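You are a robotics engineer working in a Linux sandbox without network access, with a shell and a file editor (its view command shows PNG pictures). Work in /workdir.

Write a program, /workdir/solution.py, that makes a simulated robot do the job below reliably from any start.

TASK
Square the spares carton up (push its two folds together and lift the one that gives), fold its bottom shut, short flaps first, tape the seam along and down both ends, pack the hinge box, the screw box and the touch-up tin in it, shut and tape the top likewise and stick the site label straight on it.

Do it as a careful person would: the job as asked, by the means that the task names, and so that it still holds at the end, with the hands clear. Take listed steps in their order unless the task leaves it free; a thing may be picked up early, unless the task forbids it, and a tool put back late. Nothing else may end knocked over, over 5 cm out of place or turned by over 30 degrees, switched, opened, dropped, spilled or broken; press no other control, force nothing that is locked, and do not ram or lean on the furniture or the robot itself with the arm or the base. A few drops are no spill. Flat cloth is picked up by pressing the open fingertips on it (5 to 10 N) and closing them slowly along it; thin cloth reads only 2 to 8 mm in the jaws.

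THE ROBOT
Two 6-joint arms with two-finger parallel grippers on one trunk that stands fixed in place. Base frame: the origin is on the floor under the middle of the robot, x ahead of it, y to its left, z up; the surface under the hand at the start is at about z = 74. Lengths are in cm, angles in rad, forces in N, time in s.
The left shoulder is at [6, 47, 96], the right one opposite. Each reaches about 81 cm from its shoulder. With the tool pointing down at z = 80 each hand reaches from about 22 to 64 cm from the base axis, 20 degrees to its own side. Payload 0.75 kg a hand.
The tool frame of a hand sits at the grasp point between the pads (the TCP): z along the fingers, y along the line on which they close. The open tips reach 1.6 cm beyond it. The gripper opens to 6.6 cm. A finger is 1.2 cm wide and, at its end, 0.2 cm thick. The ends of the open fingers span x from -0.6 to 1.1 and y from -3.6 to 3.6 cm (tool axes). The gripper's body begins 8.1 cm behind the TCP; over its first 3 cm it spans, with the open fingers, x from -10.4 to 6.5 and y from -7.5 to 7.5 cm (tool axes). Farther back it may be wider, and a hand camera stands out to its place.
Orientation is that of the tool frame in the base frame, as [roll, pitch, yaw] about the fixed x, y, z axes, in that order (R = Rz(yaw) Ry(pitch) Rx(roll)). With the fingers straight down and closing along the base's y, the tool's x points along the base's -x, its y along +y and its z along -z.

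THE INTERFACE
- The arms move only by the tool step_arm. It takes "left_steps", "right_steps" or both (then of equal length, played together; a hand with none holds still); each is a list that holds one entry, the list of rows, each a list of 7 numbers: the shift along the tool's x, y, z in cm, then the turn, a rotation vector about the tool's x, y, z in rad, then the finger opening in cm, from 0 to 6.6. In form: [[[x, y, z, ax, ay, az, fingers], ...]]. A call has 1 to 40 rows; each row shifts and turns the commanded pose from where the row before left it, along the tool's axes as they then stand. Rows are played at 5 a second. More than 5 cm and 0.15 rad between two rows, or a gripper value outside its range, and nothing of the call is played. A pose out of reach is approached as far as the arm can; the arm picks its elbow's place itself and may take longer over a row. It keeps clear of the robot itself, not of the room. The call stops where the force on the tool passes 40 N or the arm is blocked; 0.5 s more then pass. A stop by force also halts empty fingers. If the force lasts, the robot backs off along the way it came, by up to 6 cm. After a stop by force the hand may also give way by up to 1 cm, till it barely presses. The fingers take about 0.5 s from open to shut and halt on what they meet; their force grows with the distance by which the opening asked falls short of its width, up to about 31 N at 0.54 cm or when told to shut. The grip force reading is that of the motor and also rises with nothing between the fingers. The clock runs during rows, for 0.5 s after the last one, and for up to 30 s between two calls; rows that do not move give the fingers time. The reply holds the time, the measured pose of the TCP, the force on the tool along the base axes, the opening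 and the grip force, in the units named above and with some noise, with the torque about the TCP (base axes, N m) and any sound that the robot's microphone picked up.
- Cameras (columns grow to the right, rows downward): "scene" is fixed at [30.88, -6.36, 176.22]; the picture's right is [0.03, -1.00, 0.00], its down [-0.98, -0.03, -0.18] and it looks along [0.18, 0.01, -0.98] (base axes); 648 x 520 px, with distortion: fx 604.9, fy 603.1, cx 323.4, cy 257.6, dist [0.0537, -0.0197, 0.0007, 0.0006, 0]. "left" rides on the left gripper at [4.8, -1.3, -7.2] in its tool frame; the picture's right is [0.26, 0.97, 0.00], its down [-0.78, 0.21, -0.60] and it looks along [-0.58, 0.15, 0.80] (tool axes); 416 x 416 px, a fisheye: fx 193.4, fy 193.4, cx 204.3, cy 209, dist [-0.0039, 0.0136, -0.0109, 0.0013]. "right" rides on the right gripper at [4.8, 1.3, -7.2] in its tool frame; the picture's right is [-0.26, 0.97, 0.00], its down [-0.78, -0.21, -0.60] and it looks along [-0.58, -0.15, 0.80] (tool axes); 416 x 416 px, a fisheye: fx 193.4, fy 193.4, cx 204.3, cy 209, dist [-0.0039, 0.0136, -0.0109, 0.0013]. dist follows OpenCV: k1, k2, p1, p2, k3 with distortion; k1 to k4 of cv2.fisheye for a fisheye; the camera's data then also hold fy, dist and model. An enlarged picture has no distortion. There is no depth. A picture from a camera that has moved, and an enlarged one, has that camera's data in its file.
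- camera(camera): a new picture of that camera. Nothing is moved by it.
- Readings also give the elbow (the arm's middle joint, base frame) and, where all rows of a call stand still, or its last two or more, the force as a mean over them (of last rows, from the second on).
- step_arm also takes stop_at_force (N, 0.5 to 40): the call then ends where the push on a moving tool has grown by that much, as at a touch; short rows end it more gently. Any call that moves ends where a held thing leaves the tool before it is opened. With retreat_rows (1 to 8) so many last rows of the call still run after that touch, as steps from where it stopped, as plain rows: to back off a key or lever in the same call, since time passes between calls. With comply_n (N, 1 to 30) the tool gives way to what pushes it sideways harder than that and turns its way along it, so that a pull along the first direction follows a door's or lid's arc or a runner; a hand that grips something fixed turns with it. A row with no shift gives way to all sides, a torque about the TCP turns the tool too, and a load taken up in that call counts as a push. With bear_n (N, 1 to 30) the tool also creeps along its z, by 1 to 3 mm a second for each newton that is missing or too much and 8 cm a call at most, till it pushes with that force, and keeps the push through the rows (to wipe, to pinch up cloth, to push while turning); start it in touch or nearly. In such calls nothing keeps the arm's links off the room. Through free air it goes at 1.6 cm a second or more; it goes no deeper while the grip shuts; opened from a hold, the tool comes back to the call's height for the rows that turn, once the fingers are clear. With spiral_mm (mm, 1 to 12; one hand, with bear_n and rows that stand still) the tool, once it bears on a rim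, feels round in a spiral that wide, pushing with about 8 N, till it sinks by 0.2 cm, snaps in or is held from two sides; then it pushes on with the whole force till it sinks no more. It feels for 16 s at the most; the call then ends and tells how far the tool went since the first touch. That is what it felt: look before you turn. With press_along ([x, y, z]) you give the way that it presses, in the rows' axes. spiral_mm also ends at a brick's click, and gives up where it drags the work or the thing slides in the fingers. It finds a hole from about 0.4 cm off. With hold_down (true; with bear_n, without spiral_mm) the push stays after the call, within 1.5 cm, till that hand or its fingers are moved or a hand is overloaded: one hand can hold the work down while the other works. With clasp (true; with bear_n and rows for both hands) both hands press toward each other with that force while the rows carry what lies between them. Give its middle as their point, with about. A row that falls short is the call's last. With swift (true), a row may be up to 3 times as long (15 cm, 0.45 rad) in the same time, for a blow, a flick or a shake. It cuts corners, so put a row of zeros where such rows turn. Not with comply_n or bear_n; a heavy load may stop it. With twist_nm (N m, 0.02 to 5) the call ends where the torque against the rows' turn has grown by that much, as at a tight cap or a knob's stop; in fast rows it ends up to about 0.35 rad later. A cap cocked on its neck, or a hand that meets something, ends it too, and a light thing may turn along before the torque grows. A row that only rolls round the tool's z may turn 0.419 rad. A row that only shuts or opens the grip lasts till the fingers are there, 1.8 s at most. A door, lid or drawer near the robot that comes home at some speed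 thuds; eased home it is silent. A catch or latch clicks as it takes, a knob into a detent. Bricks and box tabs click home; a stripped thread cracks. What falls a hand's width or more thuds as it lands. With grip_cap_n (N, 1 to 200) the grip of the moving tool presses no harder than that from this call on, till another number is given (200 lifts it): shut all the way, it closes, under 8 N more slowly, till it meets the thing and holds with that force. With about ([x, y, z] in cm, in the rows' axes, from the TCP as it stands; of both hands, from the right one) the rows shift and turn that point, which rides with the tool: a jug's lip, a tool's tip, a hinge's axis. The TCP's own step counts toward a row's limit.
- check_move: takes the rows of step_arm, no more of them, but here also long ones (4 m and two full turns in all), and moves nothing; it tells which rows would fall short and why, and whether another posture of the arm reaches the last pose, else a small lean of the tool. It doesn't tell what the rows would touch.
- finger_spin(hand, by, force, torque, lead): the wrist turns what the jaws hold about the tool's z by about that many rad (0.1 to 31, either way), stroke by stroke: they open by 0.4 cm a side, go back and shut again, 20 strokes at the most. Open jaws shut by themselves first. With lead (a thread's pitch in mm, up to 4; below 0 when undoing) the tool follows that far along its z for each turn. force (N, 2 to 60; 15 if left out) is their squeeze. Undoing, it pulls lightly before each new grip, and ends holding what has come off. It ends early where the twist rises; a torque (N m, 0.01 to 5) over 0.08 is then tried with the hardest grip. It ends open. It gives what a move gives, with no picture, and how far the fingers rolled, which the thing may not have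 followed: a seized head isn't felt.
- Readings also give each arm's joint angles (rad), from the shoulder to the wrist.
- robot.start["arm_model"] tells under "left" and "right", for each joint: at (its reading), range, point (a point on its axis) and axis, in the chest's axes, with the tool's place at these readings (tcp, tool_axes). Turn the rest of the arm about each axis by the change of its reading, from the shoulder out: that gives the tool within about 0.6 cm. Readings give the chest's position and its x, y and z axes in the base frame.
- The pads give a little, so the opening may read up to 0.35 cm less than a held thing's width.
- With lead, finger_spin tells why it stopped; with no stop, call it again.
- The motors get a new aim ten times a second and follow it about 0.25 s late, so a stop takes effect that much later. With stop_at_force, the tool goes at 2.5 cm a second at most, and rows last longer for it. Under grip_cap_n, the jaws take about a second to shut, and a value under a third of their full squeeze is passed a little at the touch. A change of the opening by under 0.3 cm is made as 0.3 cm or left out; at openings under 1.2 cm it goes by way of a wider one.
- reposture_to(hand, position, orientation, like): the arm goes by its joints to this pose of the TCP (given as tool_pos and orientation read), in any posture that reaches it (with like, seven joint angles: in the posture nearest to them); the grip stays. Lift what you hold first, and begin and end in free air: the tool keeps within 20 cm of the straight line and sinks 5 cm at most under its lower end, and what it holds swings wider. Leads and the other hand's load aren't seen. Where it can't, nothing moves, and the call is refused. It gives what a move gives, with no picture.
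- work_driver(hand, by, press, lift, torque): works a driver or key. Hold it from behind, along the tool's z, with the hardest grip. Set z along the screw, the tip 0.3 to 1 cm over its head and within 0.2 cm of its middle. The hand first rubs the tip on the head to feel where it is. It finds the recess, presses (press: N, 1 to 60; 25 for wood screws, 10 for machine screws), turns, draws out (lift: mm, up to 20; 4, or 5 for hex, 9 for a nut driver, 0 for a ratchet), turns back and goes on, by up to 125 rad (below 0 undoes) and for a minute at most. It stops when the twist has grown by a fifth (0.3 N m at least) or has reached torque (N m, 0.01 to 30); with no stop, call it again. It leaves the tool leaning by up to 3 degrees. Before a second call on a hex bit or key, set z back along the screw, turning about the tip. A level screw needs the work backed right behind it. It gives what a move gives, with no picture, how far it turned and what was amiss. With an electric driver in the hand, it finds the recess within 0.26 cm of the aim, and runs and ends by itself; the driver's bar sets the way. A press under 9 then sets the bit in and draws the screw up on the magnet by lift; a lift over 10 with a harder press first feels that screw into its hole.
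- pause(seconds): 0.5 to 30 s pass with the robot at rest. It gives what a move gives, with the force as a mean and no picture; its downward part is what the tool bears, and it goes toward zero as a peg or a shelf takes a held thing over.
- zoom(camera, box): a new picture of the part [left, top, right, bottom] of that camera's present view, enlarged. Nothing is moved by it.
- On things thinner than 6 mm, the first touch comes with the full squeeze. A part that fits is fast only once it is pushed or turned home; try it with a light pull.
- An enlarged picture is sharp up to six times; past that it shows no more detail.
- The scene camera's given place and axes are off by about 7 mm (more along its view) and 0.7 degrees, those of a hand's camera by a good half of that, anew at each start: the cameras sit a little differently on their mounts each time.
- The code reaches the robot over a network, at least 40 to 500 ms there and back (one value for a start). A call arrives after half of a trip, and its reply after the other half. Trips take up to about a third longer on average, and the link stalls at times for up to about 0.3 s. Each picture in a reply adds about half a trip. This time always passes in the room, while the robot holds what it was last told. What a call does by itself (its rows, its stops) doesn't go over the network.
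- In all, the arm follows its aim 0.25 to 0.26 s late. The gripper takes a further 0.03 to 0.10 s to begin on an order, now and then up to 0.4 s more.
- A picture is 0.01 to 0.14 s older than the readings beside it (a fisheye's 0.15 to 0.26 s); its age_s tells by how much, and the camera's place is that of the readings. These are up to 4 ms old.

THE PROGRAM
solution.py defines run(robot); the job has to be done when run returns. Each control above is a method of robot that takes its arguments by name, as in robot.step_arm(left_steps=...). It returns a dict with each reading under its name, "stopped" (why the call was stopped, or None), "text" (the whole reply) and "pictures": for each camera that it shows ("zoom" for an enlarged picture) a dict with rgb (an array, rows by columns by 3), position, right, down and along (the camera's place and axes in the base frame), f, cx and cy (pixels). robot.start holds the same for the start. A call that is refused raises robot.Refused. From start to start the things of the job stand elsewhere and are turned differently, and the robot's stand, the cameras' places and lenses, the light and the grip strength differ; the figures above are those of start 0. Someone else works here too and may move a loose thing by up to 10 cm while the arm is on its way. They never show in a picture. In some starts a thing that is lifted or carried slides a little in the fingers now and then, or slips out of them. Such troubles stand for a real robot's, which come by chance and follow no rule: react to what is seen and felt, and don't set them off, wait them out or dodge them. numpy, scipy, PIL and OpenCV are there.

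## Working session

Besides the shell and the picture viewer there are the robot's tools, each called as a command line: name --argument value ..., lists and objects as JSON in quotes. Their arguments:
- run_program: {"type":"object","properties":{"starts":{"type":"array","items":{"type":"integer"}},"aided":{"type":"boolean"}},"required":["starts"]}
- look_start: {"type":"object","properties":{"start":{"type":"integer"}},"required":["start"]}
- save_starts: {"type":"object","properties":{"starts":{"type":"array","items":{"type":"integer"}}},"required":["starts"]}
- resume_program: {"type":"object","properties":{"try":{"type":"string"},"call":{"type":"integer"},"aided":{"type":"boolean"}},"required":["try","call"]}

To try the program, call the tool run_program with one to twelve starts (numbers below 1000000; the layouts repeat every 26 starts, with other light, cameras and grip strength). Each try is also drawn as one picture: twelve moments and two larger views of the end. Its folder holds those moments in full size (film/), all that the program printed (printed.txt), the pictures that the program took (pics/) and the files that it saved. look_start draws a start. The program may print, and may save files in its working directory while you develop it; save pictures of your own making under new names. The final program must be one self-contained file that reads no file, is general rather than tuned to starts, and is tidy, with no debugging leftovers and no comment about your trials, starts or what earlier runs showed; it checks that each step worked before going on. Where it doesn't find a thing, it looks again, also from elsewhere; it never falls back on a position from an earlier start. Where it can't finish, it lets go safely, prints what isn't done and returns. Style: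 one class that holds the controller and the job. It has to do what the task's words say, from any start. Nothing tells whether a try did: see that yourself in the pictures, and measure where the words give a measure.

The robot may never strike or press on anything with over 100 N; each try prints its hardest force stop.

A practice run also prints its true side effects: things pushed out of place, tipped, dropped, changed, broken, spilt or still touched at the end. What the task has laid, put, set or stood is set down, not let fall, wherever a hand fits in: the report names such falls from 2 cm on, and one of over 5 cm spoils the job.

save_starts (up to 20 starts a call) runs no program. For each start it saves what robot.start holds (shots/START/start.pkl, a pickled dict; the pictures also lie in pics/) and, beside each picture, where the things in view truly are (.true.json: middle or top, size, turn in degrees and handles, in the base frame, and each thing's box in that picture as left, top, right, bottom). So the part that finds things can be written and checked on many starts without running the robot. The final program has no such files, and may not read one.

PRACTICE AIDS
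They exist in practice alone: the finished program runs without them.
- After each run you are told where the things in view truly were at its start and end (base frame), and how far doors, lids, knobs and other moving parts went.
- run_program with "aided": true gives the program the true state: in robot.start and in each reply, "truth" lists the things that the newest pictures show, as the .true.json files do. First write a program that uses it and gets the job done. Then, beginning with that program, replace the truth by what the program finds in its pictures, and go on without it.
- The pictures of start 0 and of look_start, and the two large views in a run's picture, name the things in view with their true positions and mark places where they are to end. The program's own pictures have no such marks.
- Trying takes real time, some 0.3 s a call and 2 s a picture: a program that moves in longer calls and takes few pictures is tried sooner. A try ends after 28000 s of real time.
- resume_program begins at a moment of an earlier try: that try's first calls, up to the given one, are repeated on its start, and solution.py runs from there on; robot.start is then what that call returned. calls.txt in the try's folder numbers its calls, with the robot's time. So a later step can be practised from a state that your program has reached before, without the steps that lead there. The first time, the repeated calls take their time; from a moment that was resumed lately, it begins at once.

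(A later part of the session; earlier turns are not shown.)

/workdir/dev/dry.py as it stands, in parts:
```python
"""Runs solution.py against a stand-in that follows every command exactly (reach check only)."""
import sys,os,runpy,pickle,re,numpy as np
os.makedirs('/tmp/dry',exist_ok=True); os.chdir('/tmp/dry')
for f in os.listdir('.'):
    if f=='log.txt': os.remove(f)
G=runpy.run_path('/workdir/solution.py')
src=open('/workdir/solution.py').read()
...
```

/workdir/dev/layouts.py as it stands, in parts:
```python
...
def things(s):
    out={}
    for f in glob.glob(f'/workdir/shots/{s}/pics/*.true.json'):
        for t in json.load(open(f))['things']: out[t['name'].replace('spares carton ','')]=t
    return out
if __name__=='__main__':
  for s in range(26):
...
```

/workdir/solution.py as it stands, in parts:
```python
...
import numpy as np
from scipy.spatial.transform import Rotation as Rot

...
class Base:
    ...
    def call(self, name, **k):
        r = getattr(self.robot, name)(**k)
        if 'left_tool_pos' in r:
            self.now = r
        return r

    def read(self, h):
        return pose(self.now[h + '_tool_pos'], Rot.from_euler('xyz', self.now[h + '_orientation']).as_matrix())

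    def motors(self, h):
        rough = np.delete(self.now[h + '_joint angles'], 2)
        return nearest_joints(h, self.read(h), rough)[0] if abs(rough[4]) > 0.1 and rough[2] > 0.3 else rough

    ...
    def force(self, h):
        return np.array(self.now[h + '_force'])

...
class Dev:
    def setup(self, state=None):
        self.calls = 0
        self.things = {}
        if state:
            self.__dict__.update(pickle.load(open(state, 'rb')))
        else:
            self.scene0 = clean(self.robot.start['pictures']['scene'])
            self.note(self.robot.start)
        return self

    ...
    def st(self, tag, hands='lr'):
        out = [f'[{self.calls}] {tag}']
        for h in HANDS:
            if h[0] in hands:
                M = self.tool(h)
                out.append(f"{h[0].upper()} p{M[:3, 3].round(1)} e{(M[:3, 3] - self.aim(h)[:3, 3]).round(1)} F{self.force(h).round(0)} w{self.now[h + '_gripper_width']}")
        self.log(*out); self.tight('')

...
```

```bash
mkdir -p /workdir/src; cd /workdir/src
cat > 10_geom.py <<'E'
"""Makes up, packs, tapes and labels the spares carton with two arms.

Lengths are in cm, forces in N; joint angles are in rad, all other angles in degrees.
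"""
import itertools
import math

import cv2
import numpy as np
from scipy.ndimage import map_coordinates
from scipy.spatial.transform import Rotation

# ---------------------------------------------------------------- poses

X, Y, Z = np.eye(3)
TABLE = 74.0


def sin(angle):
    return math.sin(math.radians(angle))


def cos(angle):
    return math.cos(math.radians(angle))


def wrap(angle, period=360):
    return (angle + period / 2) % period - period / 2


def norm(v):
    return np.linalg.norm(v, axis=-1)


def unit(v):
    return np.asarray(v, float) / norm(v)


def Rx(angle):
    c, s = cos(angle), sin(angle)
    return np.array([[1.0, 0, 0], [0, c, -s], [0, s, c]])


def Ry(angle):
    c, s = cos(angle), sin(angle)
    return np.array([[c, 0, s], [0, 1.0, 0], [-s, 0, c]])


def Rz(angle):
    c, s = cos(angle), sin(angle)
    return np.array([[c, -s, 0], [s, c, 0], [0, 0, 1.0]])


def rotvec(R):
    return Rotation.from_matrix(R).as_rotvec()


def rotation(vector):
    return cv2.Rodrigues(np.asarray(vector, float))[0]


def axes(z, x):
    """The rotation with this z axis whose x axis is nearest to x."""
    z = unit(z)
    y = unit(np.cross(z, x))
    return np.column_stack([np.cross(y, z), y, z])


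def pose(position=(0, 0, 0), R=np.eye(3)):
    T = np.eye(4)
    T[:3, :3], T[:3, 3] = R, position
    return T


def placed(spot, z=TABLE):
    """The frame of a spot (x, y, yaw) at a height."""
    return pose([spot[0], spot[1], z], Rz(spot[2]))


def inv(T):
    return pose(-T[:3, :3].T @ T[:3, 3], T[:3, :3].T)


def app(T, points):
    return np.asarray(points, float) @ T[:3, :3].T + T[:3, 3]


def shifted(T, step):
    return pose(T[:3, 3] + step, T[:3, :3])


def back(T, distance):
    return shifted(T, -distance * T[:3, 2])


def blend(A, B, t):
    R = A[:3, :3] @ rotation(rotvec(A[:3, :3].T @ B[:3, :3]) * t)
    return pose(A[:3, 3] + t * (B[:3, 3] - A[:3, 3]), R)


def apart(A, B):
    """Distance and turn (rad) between two poses."""
    turn = math.acos(min(1, max(-1, ((A[:3, :3] * B[:3, :3]).sum() - 1) / 2)))
    return float(norm(B[:3, 3] - A[:3, 3])), turn


def tip_at(point, R, tip=(0, 0, 1.6)):
    """The tool pose that brings a point of the hand, the fingertips by default, to this place."""
    return pose(np.asarray(point, float) - R @ np.array(tip, float), R)


DOWN = axes(-Z, -X)

# ---------------------------------------------------------------- the arms

HANDS = ('left', 'right')
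SIDE = {'left': 1, 'right': -1}
OTHER = {'left': 'right', 'right': 'left'}
UPPER_ARM, FOREARM, HAND, CRANK = 30.59, 30.0, 20.0, 0.1974
LIMITS = np.array([[-3.05, 3.05], [-1.815, 1.2217], [0.035, 3.106], [-3.054, 3.054], [-1.8326, 2.199], [-3.054, 3.054]])
STIFFNESS = np.array([72.0, 320.0, 260.0, 75.0, 100.0, 12.0])  # N m per rad
TRAIL_UP = np.array([3, 8, 7, 5, 5, 6]) / 1000  # how far friction holds each joint back
TRAIL_DOWN = np.array([3, 6, 10, 5, 5, 6]) / 1000
SWEEP = np.array([50, 45, 35, 15, 20, 8.0])  # how far each joint moves the hand, per rad


def shoulder(hand):
    return np.array([6.0, 47.0 * SIDE[hand], 96.0])


def links(hand, q):
    """Tool pose, elbow and wrist at these joint angles."""
    a = np.degrees(q)
    R = Rz(-SIDE[hand] * a[0])
    elbow = shoulder(hand) + R @ Ry(a[1] + math.degrees(CRANK))[:, 2] * UPPER_ARM
    R = R @ Ry(a[1] + a[2])
    wrist = elbow + R[:, 2] * FOREARM
    R = R @ Rz(-SIDE[hand] * a[3]) @ Ry(a[4]) @ Rz(-SIDE[hand] * a[5])
    return pose(wrist + R[:, 2] * HAND, R), elbow, wrist


def fk(hand, q):
    return links(hand, q)[0]


def ik(hand, T):
    """Joint angles with the wrist bent down and flipped over, and the reach that the arm has to spare."""
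    m = -SIDE[hand]
    w = T[:3, 3] - T[:3, 2] * HAND - shoulder(hand)
    spare = UPPER_ARM + FOREARM - norm(w)
    d = float(np.clip(norm(w), 1, UPPER_ARM + FOREARM - 1e-6))
    head, lean = math.atan2(w[1], w[0]), math.atan2(math.hypot(w[0], w[1]), w[2])
    upper = lean - math.acos((UPPER_ARM ** 2 + d * d - FOREARM ** 2) / (2 * UPPER_ARM * d)) - CRANK
    fore = lean + math.acos((FOREARM ** 2 + d * d - UPPER_ARM ** 2) / (2 * FOREARM * d))
    W = (Rz(math.degrees(head)) @ Ry(math.degrees(fore))).T @ T[:3, :3]
    bend = math.acos(max(-1, min(1, W[2, 2])))
    return [np.array([m * head, upper, fore - upper, m * math.atan2(s * W[1, 2], s * W[0, 2]), s * bend,
                      m * math.atan2(s * W[2, 1], -s * W[2, 0])]) for s in (1, -1)], spare


def ik_near(hand, T, near):
    options, spare = ik(hand, T)
    for q in options:
        q[[3, 5]] += 2 * math.pi * np.round((near - q)[[3, 5]] / (2 * math.pi))
    return min(options, key=lambda q: np.abs(q - near).sum()), spare


def give(hand, q, force, point):
    """How far the joints yield when this point of the hand exerts this force (both in tool axes)."""
    if not force.any():
        return np.zeros(6)
    T = fk(hand, q)
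    lever = np.array([app(fk(hand, q + d), point) - app(T, point) for d in np.eye(6) * 1e-4]) * 100
    return lever @ (T[:3, :3] @ force) / STIFFNESS


def hand_balls(hand, jaw):
    """The hand as balls (x, y, z, radius) in its tool frame."""
    eye = -1.3 * SIDE[hand]
    balls = [(0, y, -9.5, 2.0) for y in (-6, -3, 0, 3, 6)]
    for s in (1, -1):
        balls += [(0, s * (jaw / 2 + 0.1), 1.0, 0.7), (-0.2, s * (jaw / 2 + 0.4), -0.3, 1.1),
                  (-0.7, s * (jaw / 2 + 0.8), -2.3, 1.7), (-1.4, s * (jaw / 2 + 1.3), -5.4, 2.6)]
    return np.array(balls + [(-8, 0, -12, 3.3), (-4, 0, -12.5, 2.2), (5, eye, -7.8, 1.9), (3.2, eye, -10.5, 2.0),
                             (0, 0, -13, 3.7), (0, 0, -17, 3.7)])


def carried(T, balls):
    return np.column_stack([app(T, balls[:, :3]), balls[:, 3]])


def block(T, size):
    """An obstacle: a box of this size about the frame T."""
    return inv(T), np.asarray(size, float) / 2


def gap(balls, obstacle):
    T, half = obstacle
    d = np.abs(app(T, balls[:, :3])) - half
    return float((norm(np.maximum(d, 0)) + np.minimum(d.max(axis=1), 0) - balls[:, 3]).min())


def gap_between(a, b):
    return float((norm(a[:, None, :3] - b[None, :, :3]) - a[:, None, 3] - b[None, :, 3]).min())


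STAND = {'table': block(pose([60, 0, 64]), [200, 200, 20]), 'plate': block(pose([0, 0, 74]), [39, 140, 20]),
         'mast': block(pose([-14, 0, 110]), [12, 16, 120])}
NO_LOAD = {'balls': np.zeros((0, 4)), 'point': np.array([0, 0, 1.6]), 'weight': 0.0, 'middle': np.zeros(3)}
REST = np.array([0.0, -0.45, 1.85, 0.0, 1.55, 0.0])

E
cat > 40_motion.py <<'E'

class Packer:
    """Drives the two soft arms in true space, looks at the work and does the job."""

    def __init__(self, robot):
        self.robot, self.now = robot, robot.start
        self.errors = {'left': np.zeros(12), 'right': np.zeros(12), 'scene': np.zeros(6)}
        self.q = {h: self.joints(h) for h in HANDS}
        self.sent = {h: pose(self.reading(h)[:3, 3], DOWN) for h in HANDS}
        self.jaw = {h: 6.6 for h in HANDS}
        self.trail = {h: np.zeros(6) for h in HANDS}
        self.sag = {h: np.zeros(6) for h in HANDS}
        self.push = {h: np.zeros(3) for h in HANDS}
        self.load = {h: NO_LOAD for h in HANDS}
        self.obstacles = dict(STAND)
        self.grey, self.spots, self.stations = {}, {}, {}
        self.heard = ''

    # ------------------------------------------------------------ readings

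    def call(self, name, **arguments):
        try:
            reply = getattr(self.robot, name)(**arguments)
        except self.robot.Refused as refusal:
            raise RuntimeError(f'{name} was refused: {refusal}')
        if 'left_tool_pos' in reply:
            self.now = reply
        self.heard += ''.join(line for line in reply['text'].split('\n') if 'heard' in line)
        return reply

    def reading(self, hand):
        return pose(self.now[hand + '_tool_pos'], Rotation.from_euler('xyz', self.now[hand + '_orientation']).as_matrix())

    def motors(self, hand):
        rough = np.delete(self.now[hand + '_joint angles'], 2)
        return ik_near(hand, self.reading(hand), rough)[0] if abs(rough[4]) > 0.1 and rough[2] > 0.3 else rough

    def joints(self, hand):
        return self.motors(hand) + self.errors[hand][:6]

    def tool(self, hand):
        return fk(hand, self.joints(hand))

    def aim(self, hand):
        return fk(hand, self.q[hand])

    def width(self, hand):
        return self.now[hand + '_gripper_width']

    # ------------------------------------------------------------ moving

    def room(self, hand, q):
        """How far the nearest joint is from its stop."""
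        motors = q - self.errors[hand][:6]
        return min((motors - LIMITS[:, 0]).min(), (LIMITS[:, 1] - motors).min())

    def posture(self, hand, T, flipped=False, near=None):
        q, spare = ik(hand, T) if near is None else ik_near(hand, T, near)
        q = q[flipped] if near is None else q
        if spare < 0.3 or self.room(hand, q) < 0.03:
            raise RuntimeError(f'the {hand} hand cannot reach {T[:3, 3].round()}')
        return q

    def rows(self, keys, pushes, speed):
        """For each hand, rows of joint angles and push that run through its key poses (straight) or key postures."""
        paths = {h: [np.r_[self.q[h], self.push[h]]] for h in keys}
        for i in range(max(map(len, keys.values()))):
            count, excess = 1, 2
            while excess > 1.001:
                parts, excess = {}, 0
                for h in keys:
                    goal, q, push = keys[h][min(i, len(keys[h]) - 1)], paths[h][-1][:6], paths[h][-1][6:]
                    qs = [q]
                    for t in np.arange(1, count + 1) / count:
                        qs.append(q + (goal - q) * t if goal.ndim == 1 else self.posture(h, blend(fk(h, q), goal, t), near=qs[-1]))
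                    final = fk(h, qs[-1])[:3, :3].T @ pushes[h][min(i, len(pushes[h]) - 1)] if h in pushes else push
                    parts[h] = np.hstack([qs, np.linspace(push, final, count + 1)])[1:]
                    excess = max(excess, norm(final - push) / count / 2.5)
                    for a, b in zip(qs, qs[1:]):
                        step, turn = apart(fk(h, a), fk(h, b))
                        excess = max(excess, step / min(speed / 5, 3.8), turn / min(speed / 60, 0.115), np.abs(b - a).max() / 0.2)
                if count > 300:
                    raise RuntimeError('a path runs through a singular posture')
                count = max(count + 1, math.ceil(count * excess))
            for h in keys:
                paths[h] += list(parts[h])
        return paths

    def order(self, hand, row, change):
        """The pose to ask for so that the soft arm comes to rest at the row's joint angles with the row's push."""
        q, load = row[:6], self.load[hand]
        self.trail[hand] = np.clip(self.trail[hand] + change[:6] / 0.003, -1, 1)
        down = TRAIL_DOWN + np.eye(6)[1] * 0.028 * max(0.0, math.sin(q[1] + CRANK + 0.1))
        friction = self.trail[hand] * np.where(self.trail[hand] > 0, TRAIL_UP, down)
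        bend = give(hand, q, row[6:], load['point']) + give(hand, q, load['weight'] * fk(hand, q)[2, :3], load['middle'])
        return fk(hand, q - self.errors[hand][:6] - self.sag[hand] + bend + friction)

    def move(self, left=None, right=None, speed=18.0, jaws=None, push=None, wait=0, **options):
        """Moves through poses or postures; push gives the force that each hand is to exert at each of them."""
        keys = {h: [k] if isinstance(k, np.ndarray) else list(k) for h, k in zip(HANDS, (left, right)) if k is not None}
        pushes = {h: np.atleast_2d(force) for h, force in (push or {}).items()}
        for h in [*(jaws or {}), *pushes]:
            keys.setdefault(h, [self.q[h]])
        paths = {h: path + path[-1:] * wait for h, path in self.rows(keys, pushes, speed).items()}
        self.jaw.update(jaws or {})
        total = min(map(len, paths.values())) - 1
        for first in range(0, total, 40):
            last = min(total, first + 40)
            orders, steps = {h: [self.sent[h]] for h in paths}, {h + '_steps': [[]] for h in paths}
            for (h, path), i in itertools.product(paths.items(), range(first, last)):
                A, B = orders[h][-1], self.order(h, path[i + 1], path[i + 1] - path[i])
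                step, turn = apart(A, B)
                orders[h].append(blend(A, B, 1 / max(1, step / 4.95, turn / 0.149)))
                D = inv(A) @ orders[h][-1]
                steps[h + '_steps'][0].append(np.r_[D[:3, 3], rotvec(D[:3, :3]), self.jaw[h]].tolist())
            reply = self.call('step_arm', **steps, **options)
            if reply['stopped'] or 'out of reach' in reply['text']:
                self.catch_up(reply['text'], orders)
                raise RuntimeError('a move ended early: ' + (reply['stopped'] or 'out of reach'))
            for h, path in paths.items():
                self.sent[h], self.q[h], self.push[h] = orders[h][-1], path[last][:6], path[last][6:]

    def catch_up(self, text, orders):
        """Finds out where the commands stand after a call that ended early."""
        for h in HANDS:
            here = self.reading(h)
            if 'now the measured one' in text:
                self.sent[h] = here
            elif h in orders:
                way = [blend(A, B, t) for A, B in zip(orders[h], orders[h][1:]) for t in np.linspace(0, 1, 11)]
                self.sent[h] = min(way, key=lambda T: np.dot(apart(T, here), (1, 3)))
            else:
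                continue
            self.q[h], self.push[h] = self.joints(h), np.zeros(3)

    def grip(self, hands, width, **options):
        self.move(jaws={h: width for h in hands}, wait=3, **options)

    def relax(self, *hands):
        self.move(push={h: np.zeros(3) for h in hands})

    def settle(self, *hands):
        """In free air: takes what the hands are off their aim out of the moves that follow."""
        for h in hands:
            self.sag[h] = np.clip(self.sag[h] + self.joints(h) - self.q[h], -0.04, 0.04)

    def reposture(self, hand, q):
        """Goes by the joints; after it the robot's command is known exactly."""
        motors = q - self.errors[hand][:6]
        T = fk(hand, motors)
        reply = self.call('reposture_to', hand=hand, position=T[:3, 3].tolist(), like=np.insert(motors, 2, 0).tolist(),
                          orientation=Rotation.from_matrix(T[:3, :3]).as_euler('xyz').tolist())
        if reply['stopped']:
            self.catch_up(reply['text'], {hand: [self.reading(hand)] * 2})
            raise RuntimeError('a move ended early: ' + reply['stopped'])
        self.sent[hand], self.q[hand] = T, q

    # ------------------------------------------------------------ finding a free way

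    def balls(self, hand, q, jaw=None, load=None):
        T, elbow, wrist = links(hand, q)
        own = np.vstack([hand_balls(hand, self.jaw[hand] if jaw is None else jaw), (load or self.load[hand])['balls']])
        return np.vstack([carried(T, own), np.column_stack([np.linspace(wrist, elbow, 8), np.full(8, 3.6)])])

    def route(self, hand, goal, jaw, margin=2.5):
        """Postures up to the goal that keep clear of everything known, less so only near a tight start or end."""
        start, other = self.q[hand], self.balls(OTHER[hand], self.q[OTHER[hand]])
        low, high = LIMITS.T + self.errors[hand][:6] + [[0.1], [-0.1]]
        (low if goal[4] > 0 else high)[4] = math.copysign(0.25, goal[4])

        def body(q):
            return self.balls(hand, q, jaw)

        def gaps(balls):
            return np.array([gap_between(balls, other)] + [gap(balls, o) for o in self.obstacles.values()])

        ends = [(body(q), gaps(body(q)) - 0.25) for q in (start, goal)]

        def free(q):
            balls = body(q)
            need = np.min([slack + 0.2 * norm((balls - end)[:, :3]).max() for end, slack in ends], axis=0)
            return np.all(gaps(balls) >= np.minimum(need, margin))

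        def clear(a, b):
            count = math.ceil((norm((body(a) - body(b))[:, :3]).max() + 5 * np.abs(a - b).max()) / 1.5) + 1
            return all(free(a + (b - a) * i / count) for i in sorted(range(1, count + 1), key=lambda i: i * 0.618 % 1))

        def tree(q):
            T = fk(hand, q)
            ways = [[q]]
            for step in (-4 * T[:3, 2], -8 * T[:3, 2], 6 * Z, 12 * Z, 22 * Z, 8 * Z - 5 * T[:3, 2],
                         8 * unit(shoulder(hand) - T[:3, 3]) - 8 * T[:3, 2]):
                out, spare = ik_near(hand, shifted(T, step), q)
                if spare > 1 and np.all(out > low) and np.all(out < high) and clear(q, out):
                    ways.append([q, out])
            return ways

        def shortcut(way):
            if len(way) == 1:
                return []
            i = next(i for i in range(len(way) - 1, 0, -1) if i == 1 or clear(way[0], way[i]))
            return [way[i]] + shortcut(way[i:])

        if clear(start, goal):
            return [goal]
        trees, random = (tree(start), tree(goal)), np.random.default_rng(0)
        for a, b in sorted(itertools.product(*trees), key=lambda pair: np.abs(pair[0][-1] - pair[1][-1]) @ SWEEP):
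            if clear(a[-1], b[-1]):
                return shortcut(a + b[::-1])
        for i in range(1500):
            aim = np.clip(start + random.random() * (goal - start) + random.normal(0, 0.25 + i / 1500, 6), low, high)
            way = min(trees[i % 2], key=lambda w: np.abs(w[-1] - aim) @ SWEEP)
            new = way[-1] + (aim - way[-1]) * min(1, 25 / (np.abs(way[-1] - aim) @ SWEEP))
            if clear(way[-1], new):
                trees[i % 2].append(way + [new])
                for rest in sorted(trees[1 - i % 2], key=lambda w: np.abs(w[-1] - new) @ SWEEP)[:2]:
                    if clear(new, rest[-1]):
                        return shortcut((way + [new] + rest[::-1])[::-1 if i % 2 else 1])
        raise RuntimeError(f'no free way for the {hand} hand')

    def travel(self, hand, goal, jaw=None, **options):
        """Goes through free air to a pose or posture, round all that is known."""
        goal = goal if goal.ndim == 1 else self.posture(hand, goal)
        jaw = self.jaw[hand] if jaw is None else jaw
        if goal[4] * self.q[hand][4] < 0:
            roll, bend = (goal + self.q[hand])[[3, 5]] / 2, 0.3 * np.sign(goal[4])
            self.travel(hand, np.array([0.35, -0.6, 2.1, roll[0], -bend, roll[1]]), jaw)
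            self.reposture(hand, np.array([0.35, -0.6, 2.1, roll[0], bend, roll[1]]))
        self.sag[hand] = np.zeros(6)
        self.move(**{hand: self.route(hand, goal, max(jaw, self.jaw[hand]))}, jaws={hand: jaw}, **options)

E
cat > dev_overlay.py <<'E'

# ================================================================ development overlay
import os, pickle, sys, time
np.set_printoptions(precision=2, suppress=True, linewidth=220)


def log(*a):
    with open('log.txt', 'a') as f:
        print(*a, file=f)


class Dev(Packer):
    TRACE = ()

    def __init__(self, robot, state=None):
        self.calls, self.things, self.stage = 0, {}, ''
        if state:
            self.robot = robot
            self.__dict__.update(pickle.load(open(state, 'rb')))
        else:
            super().__init__(robot)
            self.note(robot.start)

    def save(self, name):
        d = {k: v for k, v in self.__dict__.items() if k != 'robot'}
        d['now'] = {k: v for k, v in self.now.items() if k != 'pictures'}
        pickle.dump(d, open(name + '.pkl', 'wb'))
        log(f'== {name} call {self.calls} t {self.now["time"]:.0f}')

    def note(self, r):
        for t in r.get('truth', []):
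            self.things[t['name'].replace('spares carton ', '')] = dict(t, call=self.calls)

    def where(self):
        f, out = sys._getframe(2), []
        while f:
            if f.f_code.co_name not in ('call', 'move', 'travel', 'grip', 'relax', 'where', 'run', 'look', 'wrapped', '<module>', '<lambda>') and 'solution' in f.f_code.co_filename:
                out.append(f'{f.f_code.co_name}:{f.f_lineno}')
            f = f.f_back
        return out[0] if out else ''

    def call(self, name, **k):
        self.calls += 1
        r = super().call(name, **k)
        self.note(r)
        if name in ('camera', 'zoom'):
            for cam, p in r['pictures'].items():
                os.makedirs('dump', exist_ok=True)
                pickle.dump(dict(pic=p, src=k['camera'], now={a: v for a, v in self.now.items() if a != 'pictures'}, things=self.things, errors=self.errors,
                                 grey=self.grey, spots=self.spots, where=self.where(), calls=self.calls), open(f'dump/{self.calls:04d}_{k["camera"]}.pkl', 'wb'))
        else:
            extra = [l for l in r['text'].split('\n') if l and not l.startswith(('left_', 'right_', 'time', 'chest', 'left joints', 'right joints', 'stops so far'))]
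            if extra:
                log('  NOTE', self.calls, ' | '.join(extra)[:230])
        return r

    def move(self, left=None, right=None, **k):
        try:
            super().move(left, right, **k)
        finally:
            out = [f'[{self.calls}] {self.where()}']
            for h, g in zip(HANDS, (left, right)):
                if g is not None or h in (k.get('jaws') or {}) or h in (k.get('push') or {}):
                    M = self.tool(h)
                    out.append(f"{h[0].upper()} p{M[:3, 3].round(1)} e{(M[:3, 3] - self.aim(h)[:3, 3]).round(1)} F{np.round(self.now[h + '_force'])} w{self.width(h)}")
            log(*out)
        if self.where().split(':')[0] in self.TRACE:
            self.snap()

    def snap(self, size=56):
        p = self.robot.start['pictures']['scene'] if 'scene0' not in self.__dict__ else self.scene0
        t = self.things['inside']['top']
        d = np.array([t[0], t[1], 86]) - p['position']; z = d @ p['along']
        u, v, r = p['cx'] + p['f'] * (d @ p['right']) / z, p['cy'] + p['f'] * (d @ p['down']) / z, size / 2 * p['f'] / z
        self.call('zoom', camera='scene', box=[int(b) for b in (max(0, u - r * 1.24), max(0, v - r), min(647, u + r * 1.24), min(519, v + r))])
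        self.angles()

    def angles(self):
        ab = lambda n: ''.join(w[0] for w in n.split())
        new = {n: t for n, t in self.things.items() if t['call'] == self.calls}
        s = ' '.join(f"{ab(n)}={t['now']:.0f}" for n, t in sorted(new.items(), key=lambda x: x[0].split()[::-1]) if 'now' in t)
        for n, t in new.items():
            if n in ('spares carton', 'inside'):
                s += f" | {n[:6]} {t.get('centre', t.get('top'))} y{t.get('yaw')} t{t.get('tilt')}"
        log('       T', s)

E
cat > x_collect.py <<'E'
def sights(b, hand, target, count, rng):
    found = []
    head = math.degrees(math.atan2(*(target - shoulder(hand))[1::-1]))
    while len(found) < 150:
        wrist = shoulder(hand) + Rz(head + rng.uniform(-35, 35)) @ [rng.uniform(28, 56), 0, rng.uniform(4, 30)]
        R = axes(target - wrist, -Rz(head)[:, 0]) @ Rz(rng.uniform(-100, 100)) @ Ry(rng.uniform(-5, 30)) @ Rx(rng.uniform(-25, 25))
        (q, _), spare = ik(hand, pose(wrist + HAND * R[:, 2], R))
        if spare > 2 and b.room(hand, q) > 0.3 and q[4] > 0.4 and min(gap(b.balls(hand, q), o) for o in b.obstacles.values()) > 3 and gap_between(b.balls(hand, q), b.balls(OTHER[hand], b.q[OTHER[hand]])) > 5:
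            found.append(q)
    chosen = [b.q[hand]]
    for _ in range(count):
        chosen.append(max(found, key=lambda q: min(norm((q - c) * [2, 2, 2, 1, 1.5, 0.7]) for c in chosen)))
    order = [chosen.pop(0)]
    while chosen:
        order.append(chosen.pop(int(np.argmin([np.abs(c - order[-1]).max() for c in chosen]))))
    return order[1:]


def run(robot):
    b = Dev(robot)
    b.obstacles.update(things=block(pose([60, 0, 78]), [200, 200, 12]), leaflet=block(pose([80, -15, 90]), [40, 80, 26]))
    for h in HANDS:
        b.travel(h, REST); b.reposture(h, REST)
    b.call('camera', camera='scene')
    t = b.things['inside']; yaw = t['yaw'] + 90
    O = np.array(t['top']) + Rz(yaw) @ [4.5, -8.5, 0]; O[2] = 75
    rng = np.random.default_rng(0)
    for h in HANDS[::-1]:
        for q in sights(b, h, O, 9, rng):
            b.travel(h, q, wait=2); b.call('camera', camera=h)
        for x, y in ((42, 22), (50, 32)) if h == 'left' else ((48, -52),):
            b.travel(h, pose([x, y, 100], DOWN @ Ry(10)), wait=2); b.call('camera', camera=h)
        b.obstacles.pop('things')
        for n in ('hinge box', 'screw box', 'touch-up tin') if h == 'left' else ('red tape gun',):
            if n in b.things:
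                t = b.things[n]; c = np.array(t['centre']); a = wrap(t['yaw'] + (90 if 'screw' in n else 0) + 20, 180) - 20
                try:
                    T = pose([c[0], c[1], 89], Rz(a if 'gun' not in n else 0) @ DOWN)
                    b.travel(h, shifted(T, 5 * Z)); b.move(**{h: T}, wait=2); b.call('camera', camera=h); b.move(**{h: shifted(T, 5 * Z)})
                except RuntimeError as e:
                    log(e)
        b.obstacles.update(things=block(pose([60, 0, 78]), [200, 200, 12]))
        if h == 'left':
            t = b.things['site label']; F = placed([*t['centre'][:2], t['yaw'] + 90], 81.5)
            b.travel(h, F @ pose([-8, 0, 11], axes([cos(40), 0, -sin(40)], Y)), wait=2); b.call('camera', camera=h)
        b.travel(h, REST)
    for box in ([0, 0, 340, 272], [307, 0, 647, 272], [0, 247, 340, 519], [307, 247, 647, 519]):
        b.call('zoom', camera='scene', box=box)
    b.save('end')
E
cat > mk.py <<'E'
"""mk.py [x_file]: no argument builds the final program; with one, the development build."""
import sys,glob,os
os.chdir(os.path.dirname(os.path.abspath(__file__)))
fs=sorted(glob.glob('[1-8]*.py'))+(['dev_overlay.py',sys.argv[1]] if len(sys.argv)>1 else ['90_run.py'])
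src=''.join(open(f).read() for f in fs)
compile(src,'solution.py','exec'); open('/workdir/solution.py','w').write(src)
E
cat > fake.py <<'E'
"""Stand-in robot that follows every command exactly (reach check only)."""
import sys,os,runpy,pickle,re,json,glob,numpy as np
def load():
    os.makedirs('/tmp/dry',exist_ok=True); os.chdir('/tmp/dry')
    if os.path.exists('log.txt'): os.remove('log.txt')
    G={'__name__':'solution'}; exec(compile(open('/workdir/solution.py').read(),'solution.py','exec'),G); return G
def truth(i):
    out={}
    for f in glob.glob(f'/workdir/shots/{i}/pics/*.true.json'):
        d=json.load(open(f))
        for t in (d if isinstance(d,list) else d.get('things',d)): out[t['name']]=t
    return list(out.values())
class Fake:
    class Refused(Exception): pass
    def __init__(s,G,now,sent=None,truth=()):
        s.G=G; s.now=now; s.truth=list(truth); Rot=G['Rotation']
        s.T=dict(sent) if sent else {h:G['pose'](now[h+'_tool_pos'],G['DOWN']) for h in G['HANDS']}
        s.q={h:np.delete(now[h+'_joint angles'],2) for h in s.T}; s.w={h:now[h+'_gripper_width'] for h in s.T}; s.t=0; s.start=s.reply(); s.low={}
    def reply(s):
        r=dict(s.now,stopped=None,text='',truth=s.truth,time=s.t); r.setdefault('pictures',{})
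        for h,T in s.T.items():
            r[h+'_tool_pos']=T[:3,3]; r[h+'_orientation']=s.G['Rotation'].from_matrix(T[:3,:3]).as_euler('xyz'); r[h+'_joint angles']=np.insert(s.q[h],2,0); r[h+'_gripper_width']=s.w[h]
        return r
    def step_arm(s,**k):
        G=s.G; n=0
        for h in s.T:
            rows=k.get(h+'_steps',[[]])[0]; n=max(n,len(rows))
            for row in rows:
                s.T[h]=s.T[h]@G['pose'](row[:3],G['rotation'](row[3:6])); s.q[h],sp=G['ik_near'](h,s.T[h],s.q[h]); s.w[h]=row[6]
                L=G['LIMITS']; m=min((s.q[h]-L[:,0]).min(),(L[:,1]-s.q[h]).min())
                s.low[h]=np.minimum(s.low.get(h,[99,99,99]),[sp,m,abs(s.q[h][4])])
        s.t+=n/5+0.5
        return s.reply()
    def reposture_to(s,hand,position,orientation,like):
        s.T[hand]=s.G['pose'](position,s.G['Rotation'].from_euler('xyz',orientation).as_matrix()); s.q[hand]=np.delete(like,2); return s.reply()
    def __getattr__(s,n): return lambda **k: dict(s.reply(),pictures={})
if __name__=='__main__':
    import time
    G=load()
    for i in map(int,sys.argv[1:]):
        f=Fake(G,pickle.load(open(f'/workdir/shots/{i}/start.pkl','rb')),truth=truth(i)); t=time.time()
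        try: G['run'](f); print(i,'ok',round(f.t),'s, cpu',round(time.time()-t),f.low)
        except Exception as e:
            import traceback; print(i,'FAIL',[(t.name,t.lineno) for t in traceback.extract_tb(e.__traceback__)][1:],repr(e))
E
python3 mk.py x_collect.py; python3 fake.py 5 19 21 23 11 12 16 6 9 2 20 15; python3 -c "
exec(open('10_geom.py').read()); print(links('left',REST))"
```

```text
5 ok 106 s, cpu 1 {'left': array([2.2 , 0.41, 0.44]), 'right': array([3.63, 0.37, 0.55])}
19 ok 104 s, cpu 1 {'left': array([0.74, 0.31, 0.4 ]), 'right': array([3.3 , 0.35, 0.58])}
21 ok 114 s, cpu 1 {'left': array([0.54, 0.28, 0.5 ]), 'right': array([3.63, 0.32, 0.43])}
23 ok 111 s, cpu 1 {'left': array([2.76, 0.34, 0.46]), 'right': array([3.63, 0.24, 0.45])}
11 FAIL [('run', 573), ('travel', 434), ('posture', 272)] RuntimeError('the left hand cannot reach [56.  0. 92.]')
12 ok 113 s, cpu 1 {'left': array([3.07, 0.34, 0.42]), 'right': array([3.63, 0.3 , 0.57])}
16 ok 108 s, cpu 1 {'left': array([1.57, 0.23, 0.47]), 'right': array([3.63, 0.32, 0.48])}
6 ok 118 s, cpu 1 {'left': array([1.33, 0.34, 0.51]), 'right': array([3.63, 0.36, 0.46])}
9 ok 110 s, cpu 1 {'left': array([3.53, 0.39, 0.43]), 'right': array([2.52, 0.39, 0.61])}
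2 ok 102 s, cpu 1 {'left': array([3.89, 0.44, 0.42]), 'right': array([3.63, 0.35, 0.46])}
20 ok 118 s, cpu 1 {'left': array([5.24, 0.34, 0.47]), 'right': array([3.63, 0.37, 0.66])}
15 ok 125 s, cpu 1 {'left': array([2.24, 0.34, 0.22]), 'right': array([3.63, 0.32, 0.64])}
(array([[ -0.9817022 ,   0.        ,   0.19042265,  31.72682192],
       [  0.        ,   1.        ,   0.        ,  47.        ],
       [ -0.19042265,   0.        ,  -0.9817022 , 111.08422402],
       [  0.        ,   0.        ,   0.        ,   1.        ]]), array([ -1.64512293,  47.        , 125.6192538 ]), array([ 27.91836897,  47.        , 130.71826808]))
```

```bash
cd /workdir/src
python3 - <<'E'
import sys; sys.argv=['x']
from fake import truth
for i in range(26):
    t={x['name']:x for x in truth(i)}; print(i,t['site label']['centre'][:2],t['site label']['yaw'],end=' | ')
E
python3 - <<'E'
s=open('x_collect.py').read()
s=s.replace("""            b.travel(h, F @ pose([-8, 0, 11], axes([cos(40), 0, -sin(40)], Y)), wait=2); b.call('camera', camera=h)
""","""            try:
                b.travel(h, F @ pose([-9, 0, 9], axes([cos(30), 0, -sin(30)], Y)), wait=2); b.call('camera', camera=h)
            except RuntimeError as e:
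                log(e)
""")
open('x_collect.py','w').write(s)
E
python3 mk.py x_collect.py; python3 fake.py 5 19 21 23 11 12 16 6 9 2 20 15 | cut -c1-60
```

```text
0 [60.5, 13.0] -90.0 | 1 [55.5, 23.0] -90.0 | 2 [53.5, 21.7] -96.0 | 3 [56.5, 17.7] -104.0 | 4 [58.8, 15.1] -97.0 | 5 [52.0, 13.2] -87.0 | 6 [60.2, 9.5] -90.0 | 7 [55.5, 13.0] -90.0 | 8 [53.5, 14.7] -91.0 | 9 [50.5, 23.0] -90.0 | 10 [55.5, 13.0] -90.0 | 11 [62.6, 4.6] -55.0 | 12 [63.1, 5.3] -111.0 | 13 [60.9, 14.0] -84.0 | 14 [55.5, 13.0] -90.0 | 15 [61.9, 16.9] -109.0 | 16 [56.3, 9.8] -58.0 | 17 [60.0, 12.0] -99.0 | 18 [58.2, 20.2] -95.0 | 19 [51.7, 8.0] -82.0 | 20 [60.5, 18.0] -90.0 | 21 [55.5, 8.0] -90.0 | 22 [53.7, 27.2] -103.0 | 23 [55.9, 1.4] -95.0 | 24 [64.6, 18.8] -90.0 | 25 [57.4, 15.6] -85.0 | 5 ok 106 s, cpu 1 {'left': array([2.2 , 0.41, 0.44]), 'right
19 ok 106 s, cpu 1 {'left': array([0.74, 0.31, 0.4 ]), 'righ
21 ok 115 s, cpu 1 {'left': array([0.54, 0.28, 0.5 ]), 'righ
23 ok 111 s, cpu 1 {'left': array([2.76, 0.34, 0.46]), 'righ
11 ok 112 s, cpu 1 {'left': array([3.19, 0.34, 0.5 ]), 'righ
12 ok 114 s, cpu 1 {'left': array([3.07, 0.34, 0.36]), 'righ
16 ok 109 s, cpu 1 {'left': array([2.04, 0.18, 0.47]), 'righ
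6 ok 119 s, cpu 1 {'left': array([1.33, 0.34, 0.51]), 'right
9 ok 111 s, cpu 1 {'left': array([3.53, 0.39, 0.43]), 'right
2 ok 103 s, cpu 1 {'left': array([3.89, 0.44, 0.42]), 'right
20 ok 120 s, cpu 1 {'left': array([5.24, 0.34, 0.47]), 'righ
15 ok 127 s, cpu 1 {'left': array([2.24, 0.34, 0.26]), 'righ
```

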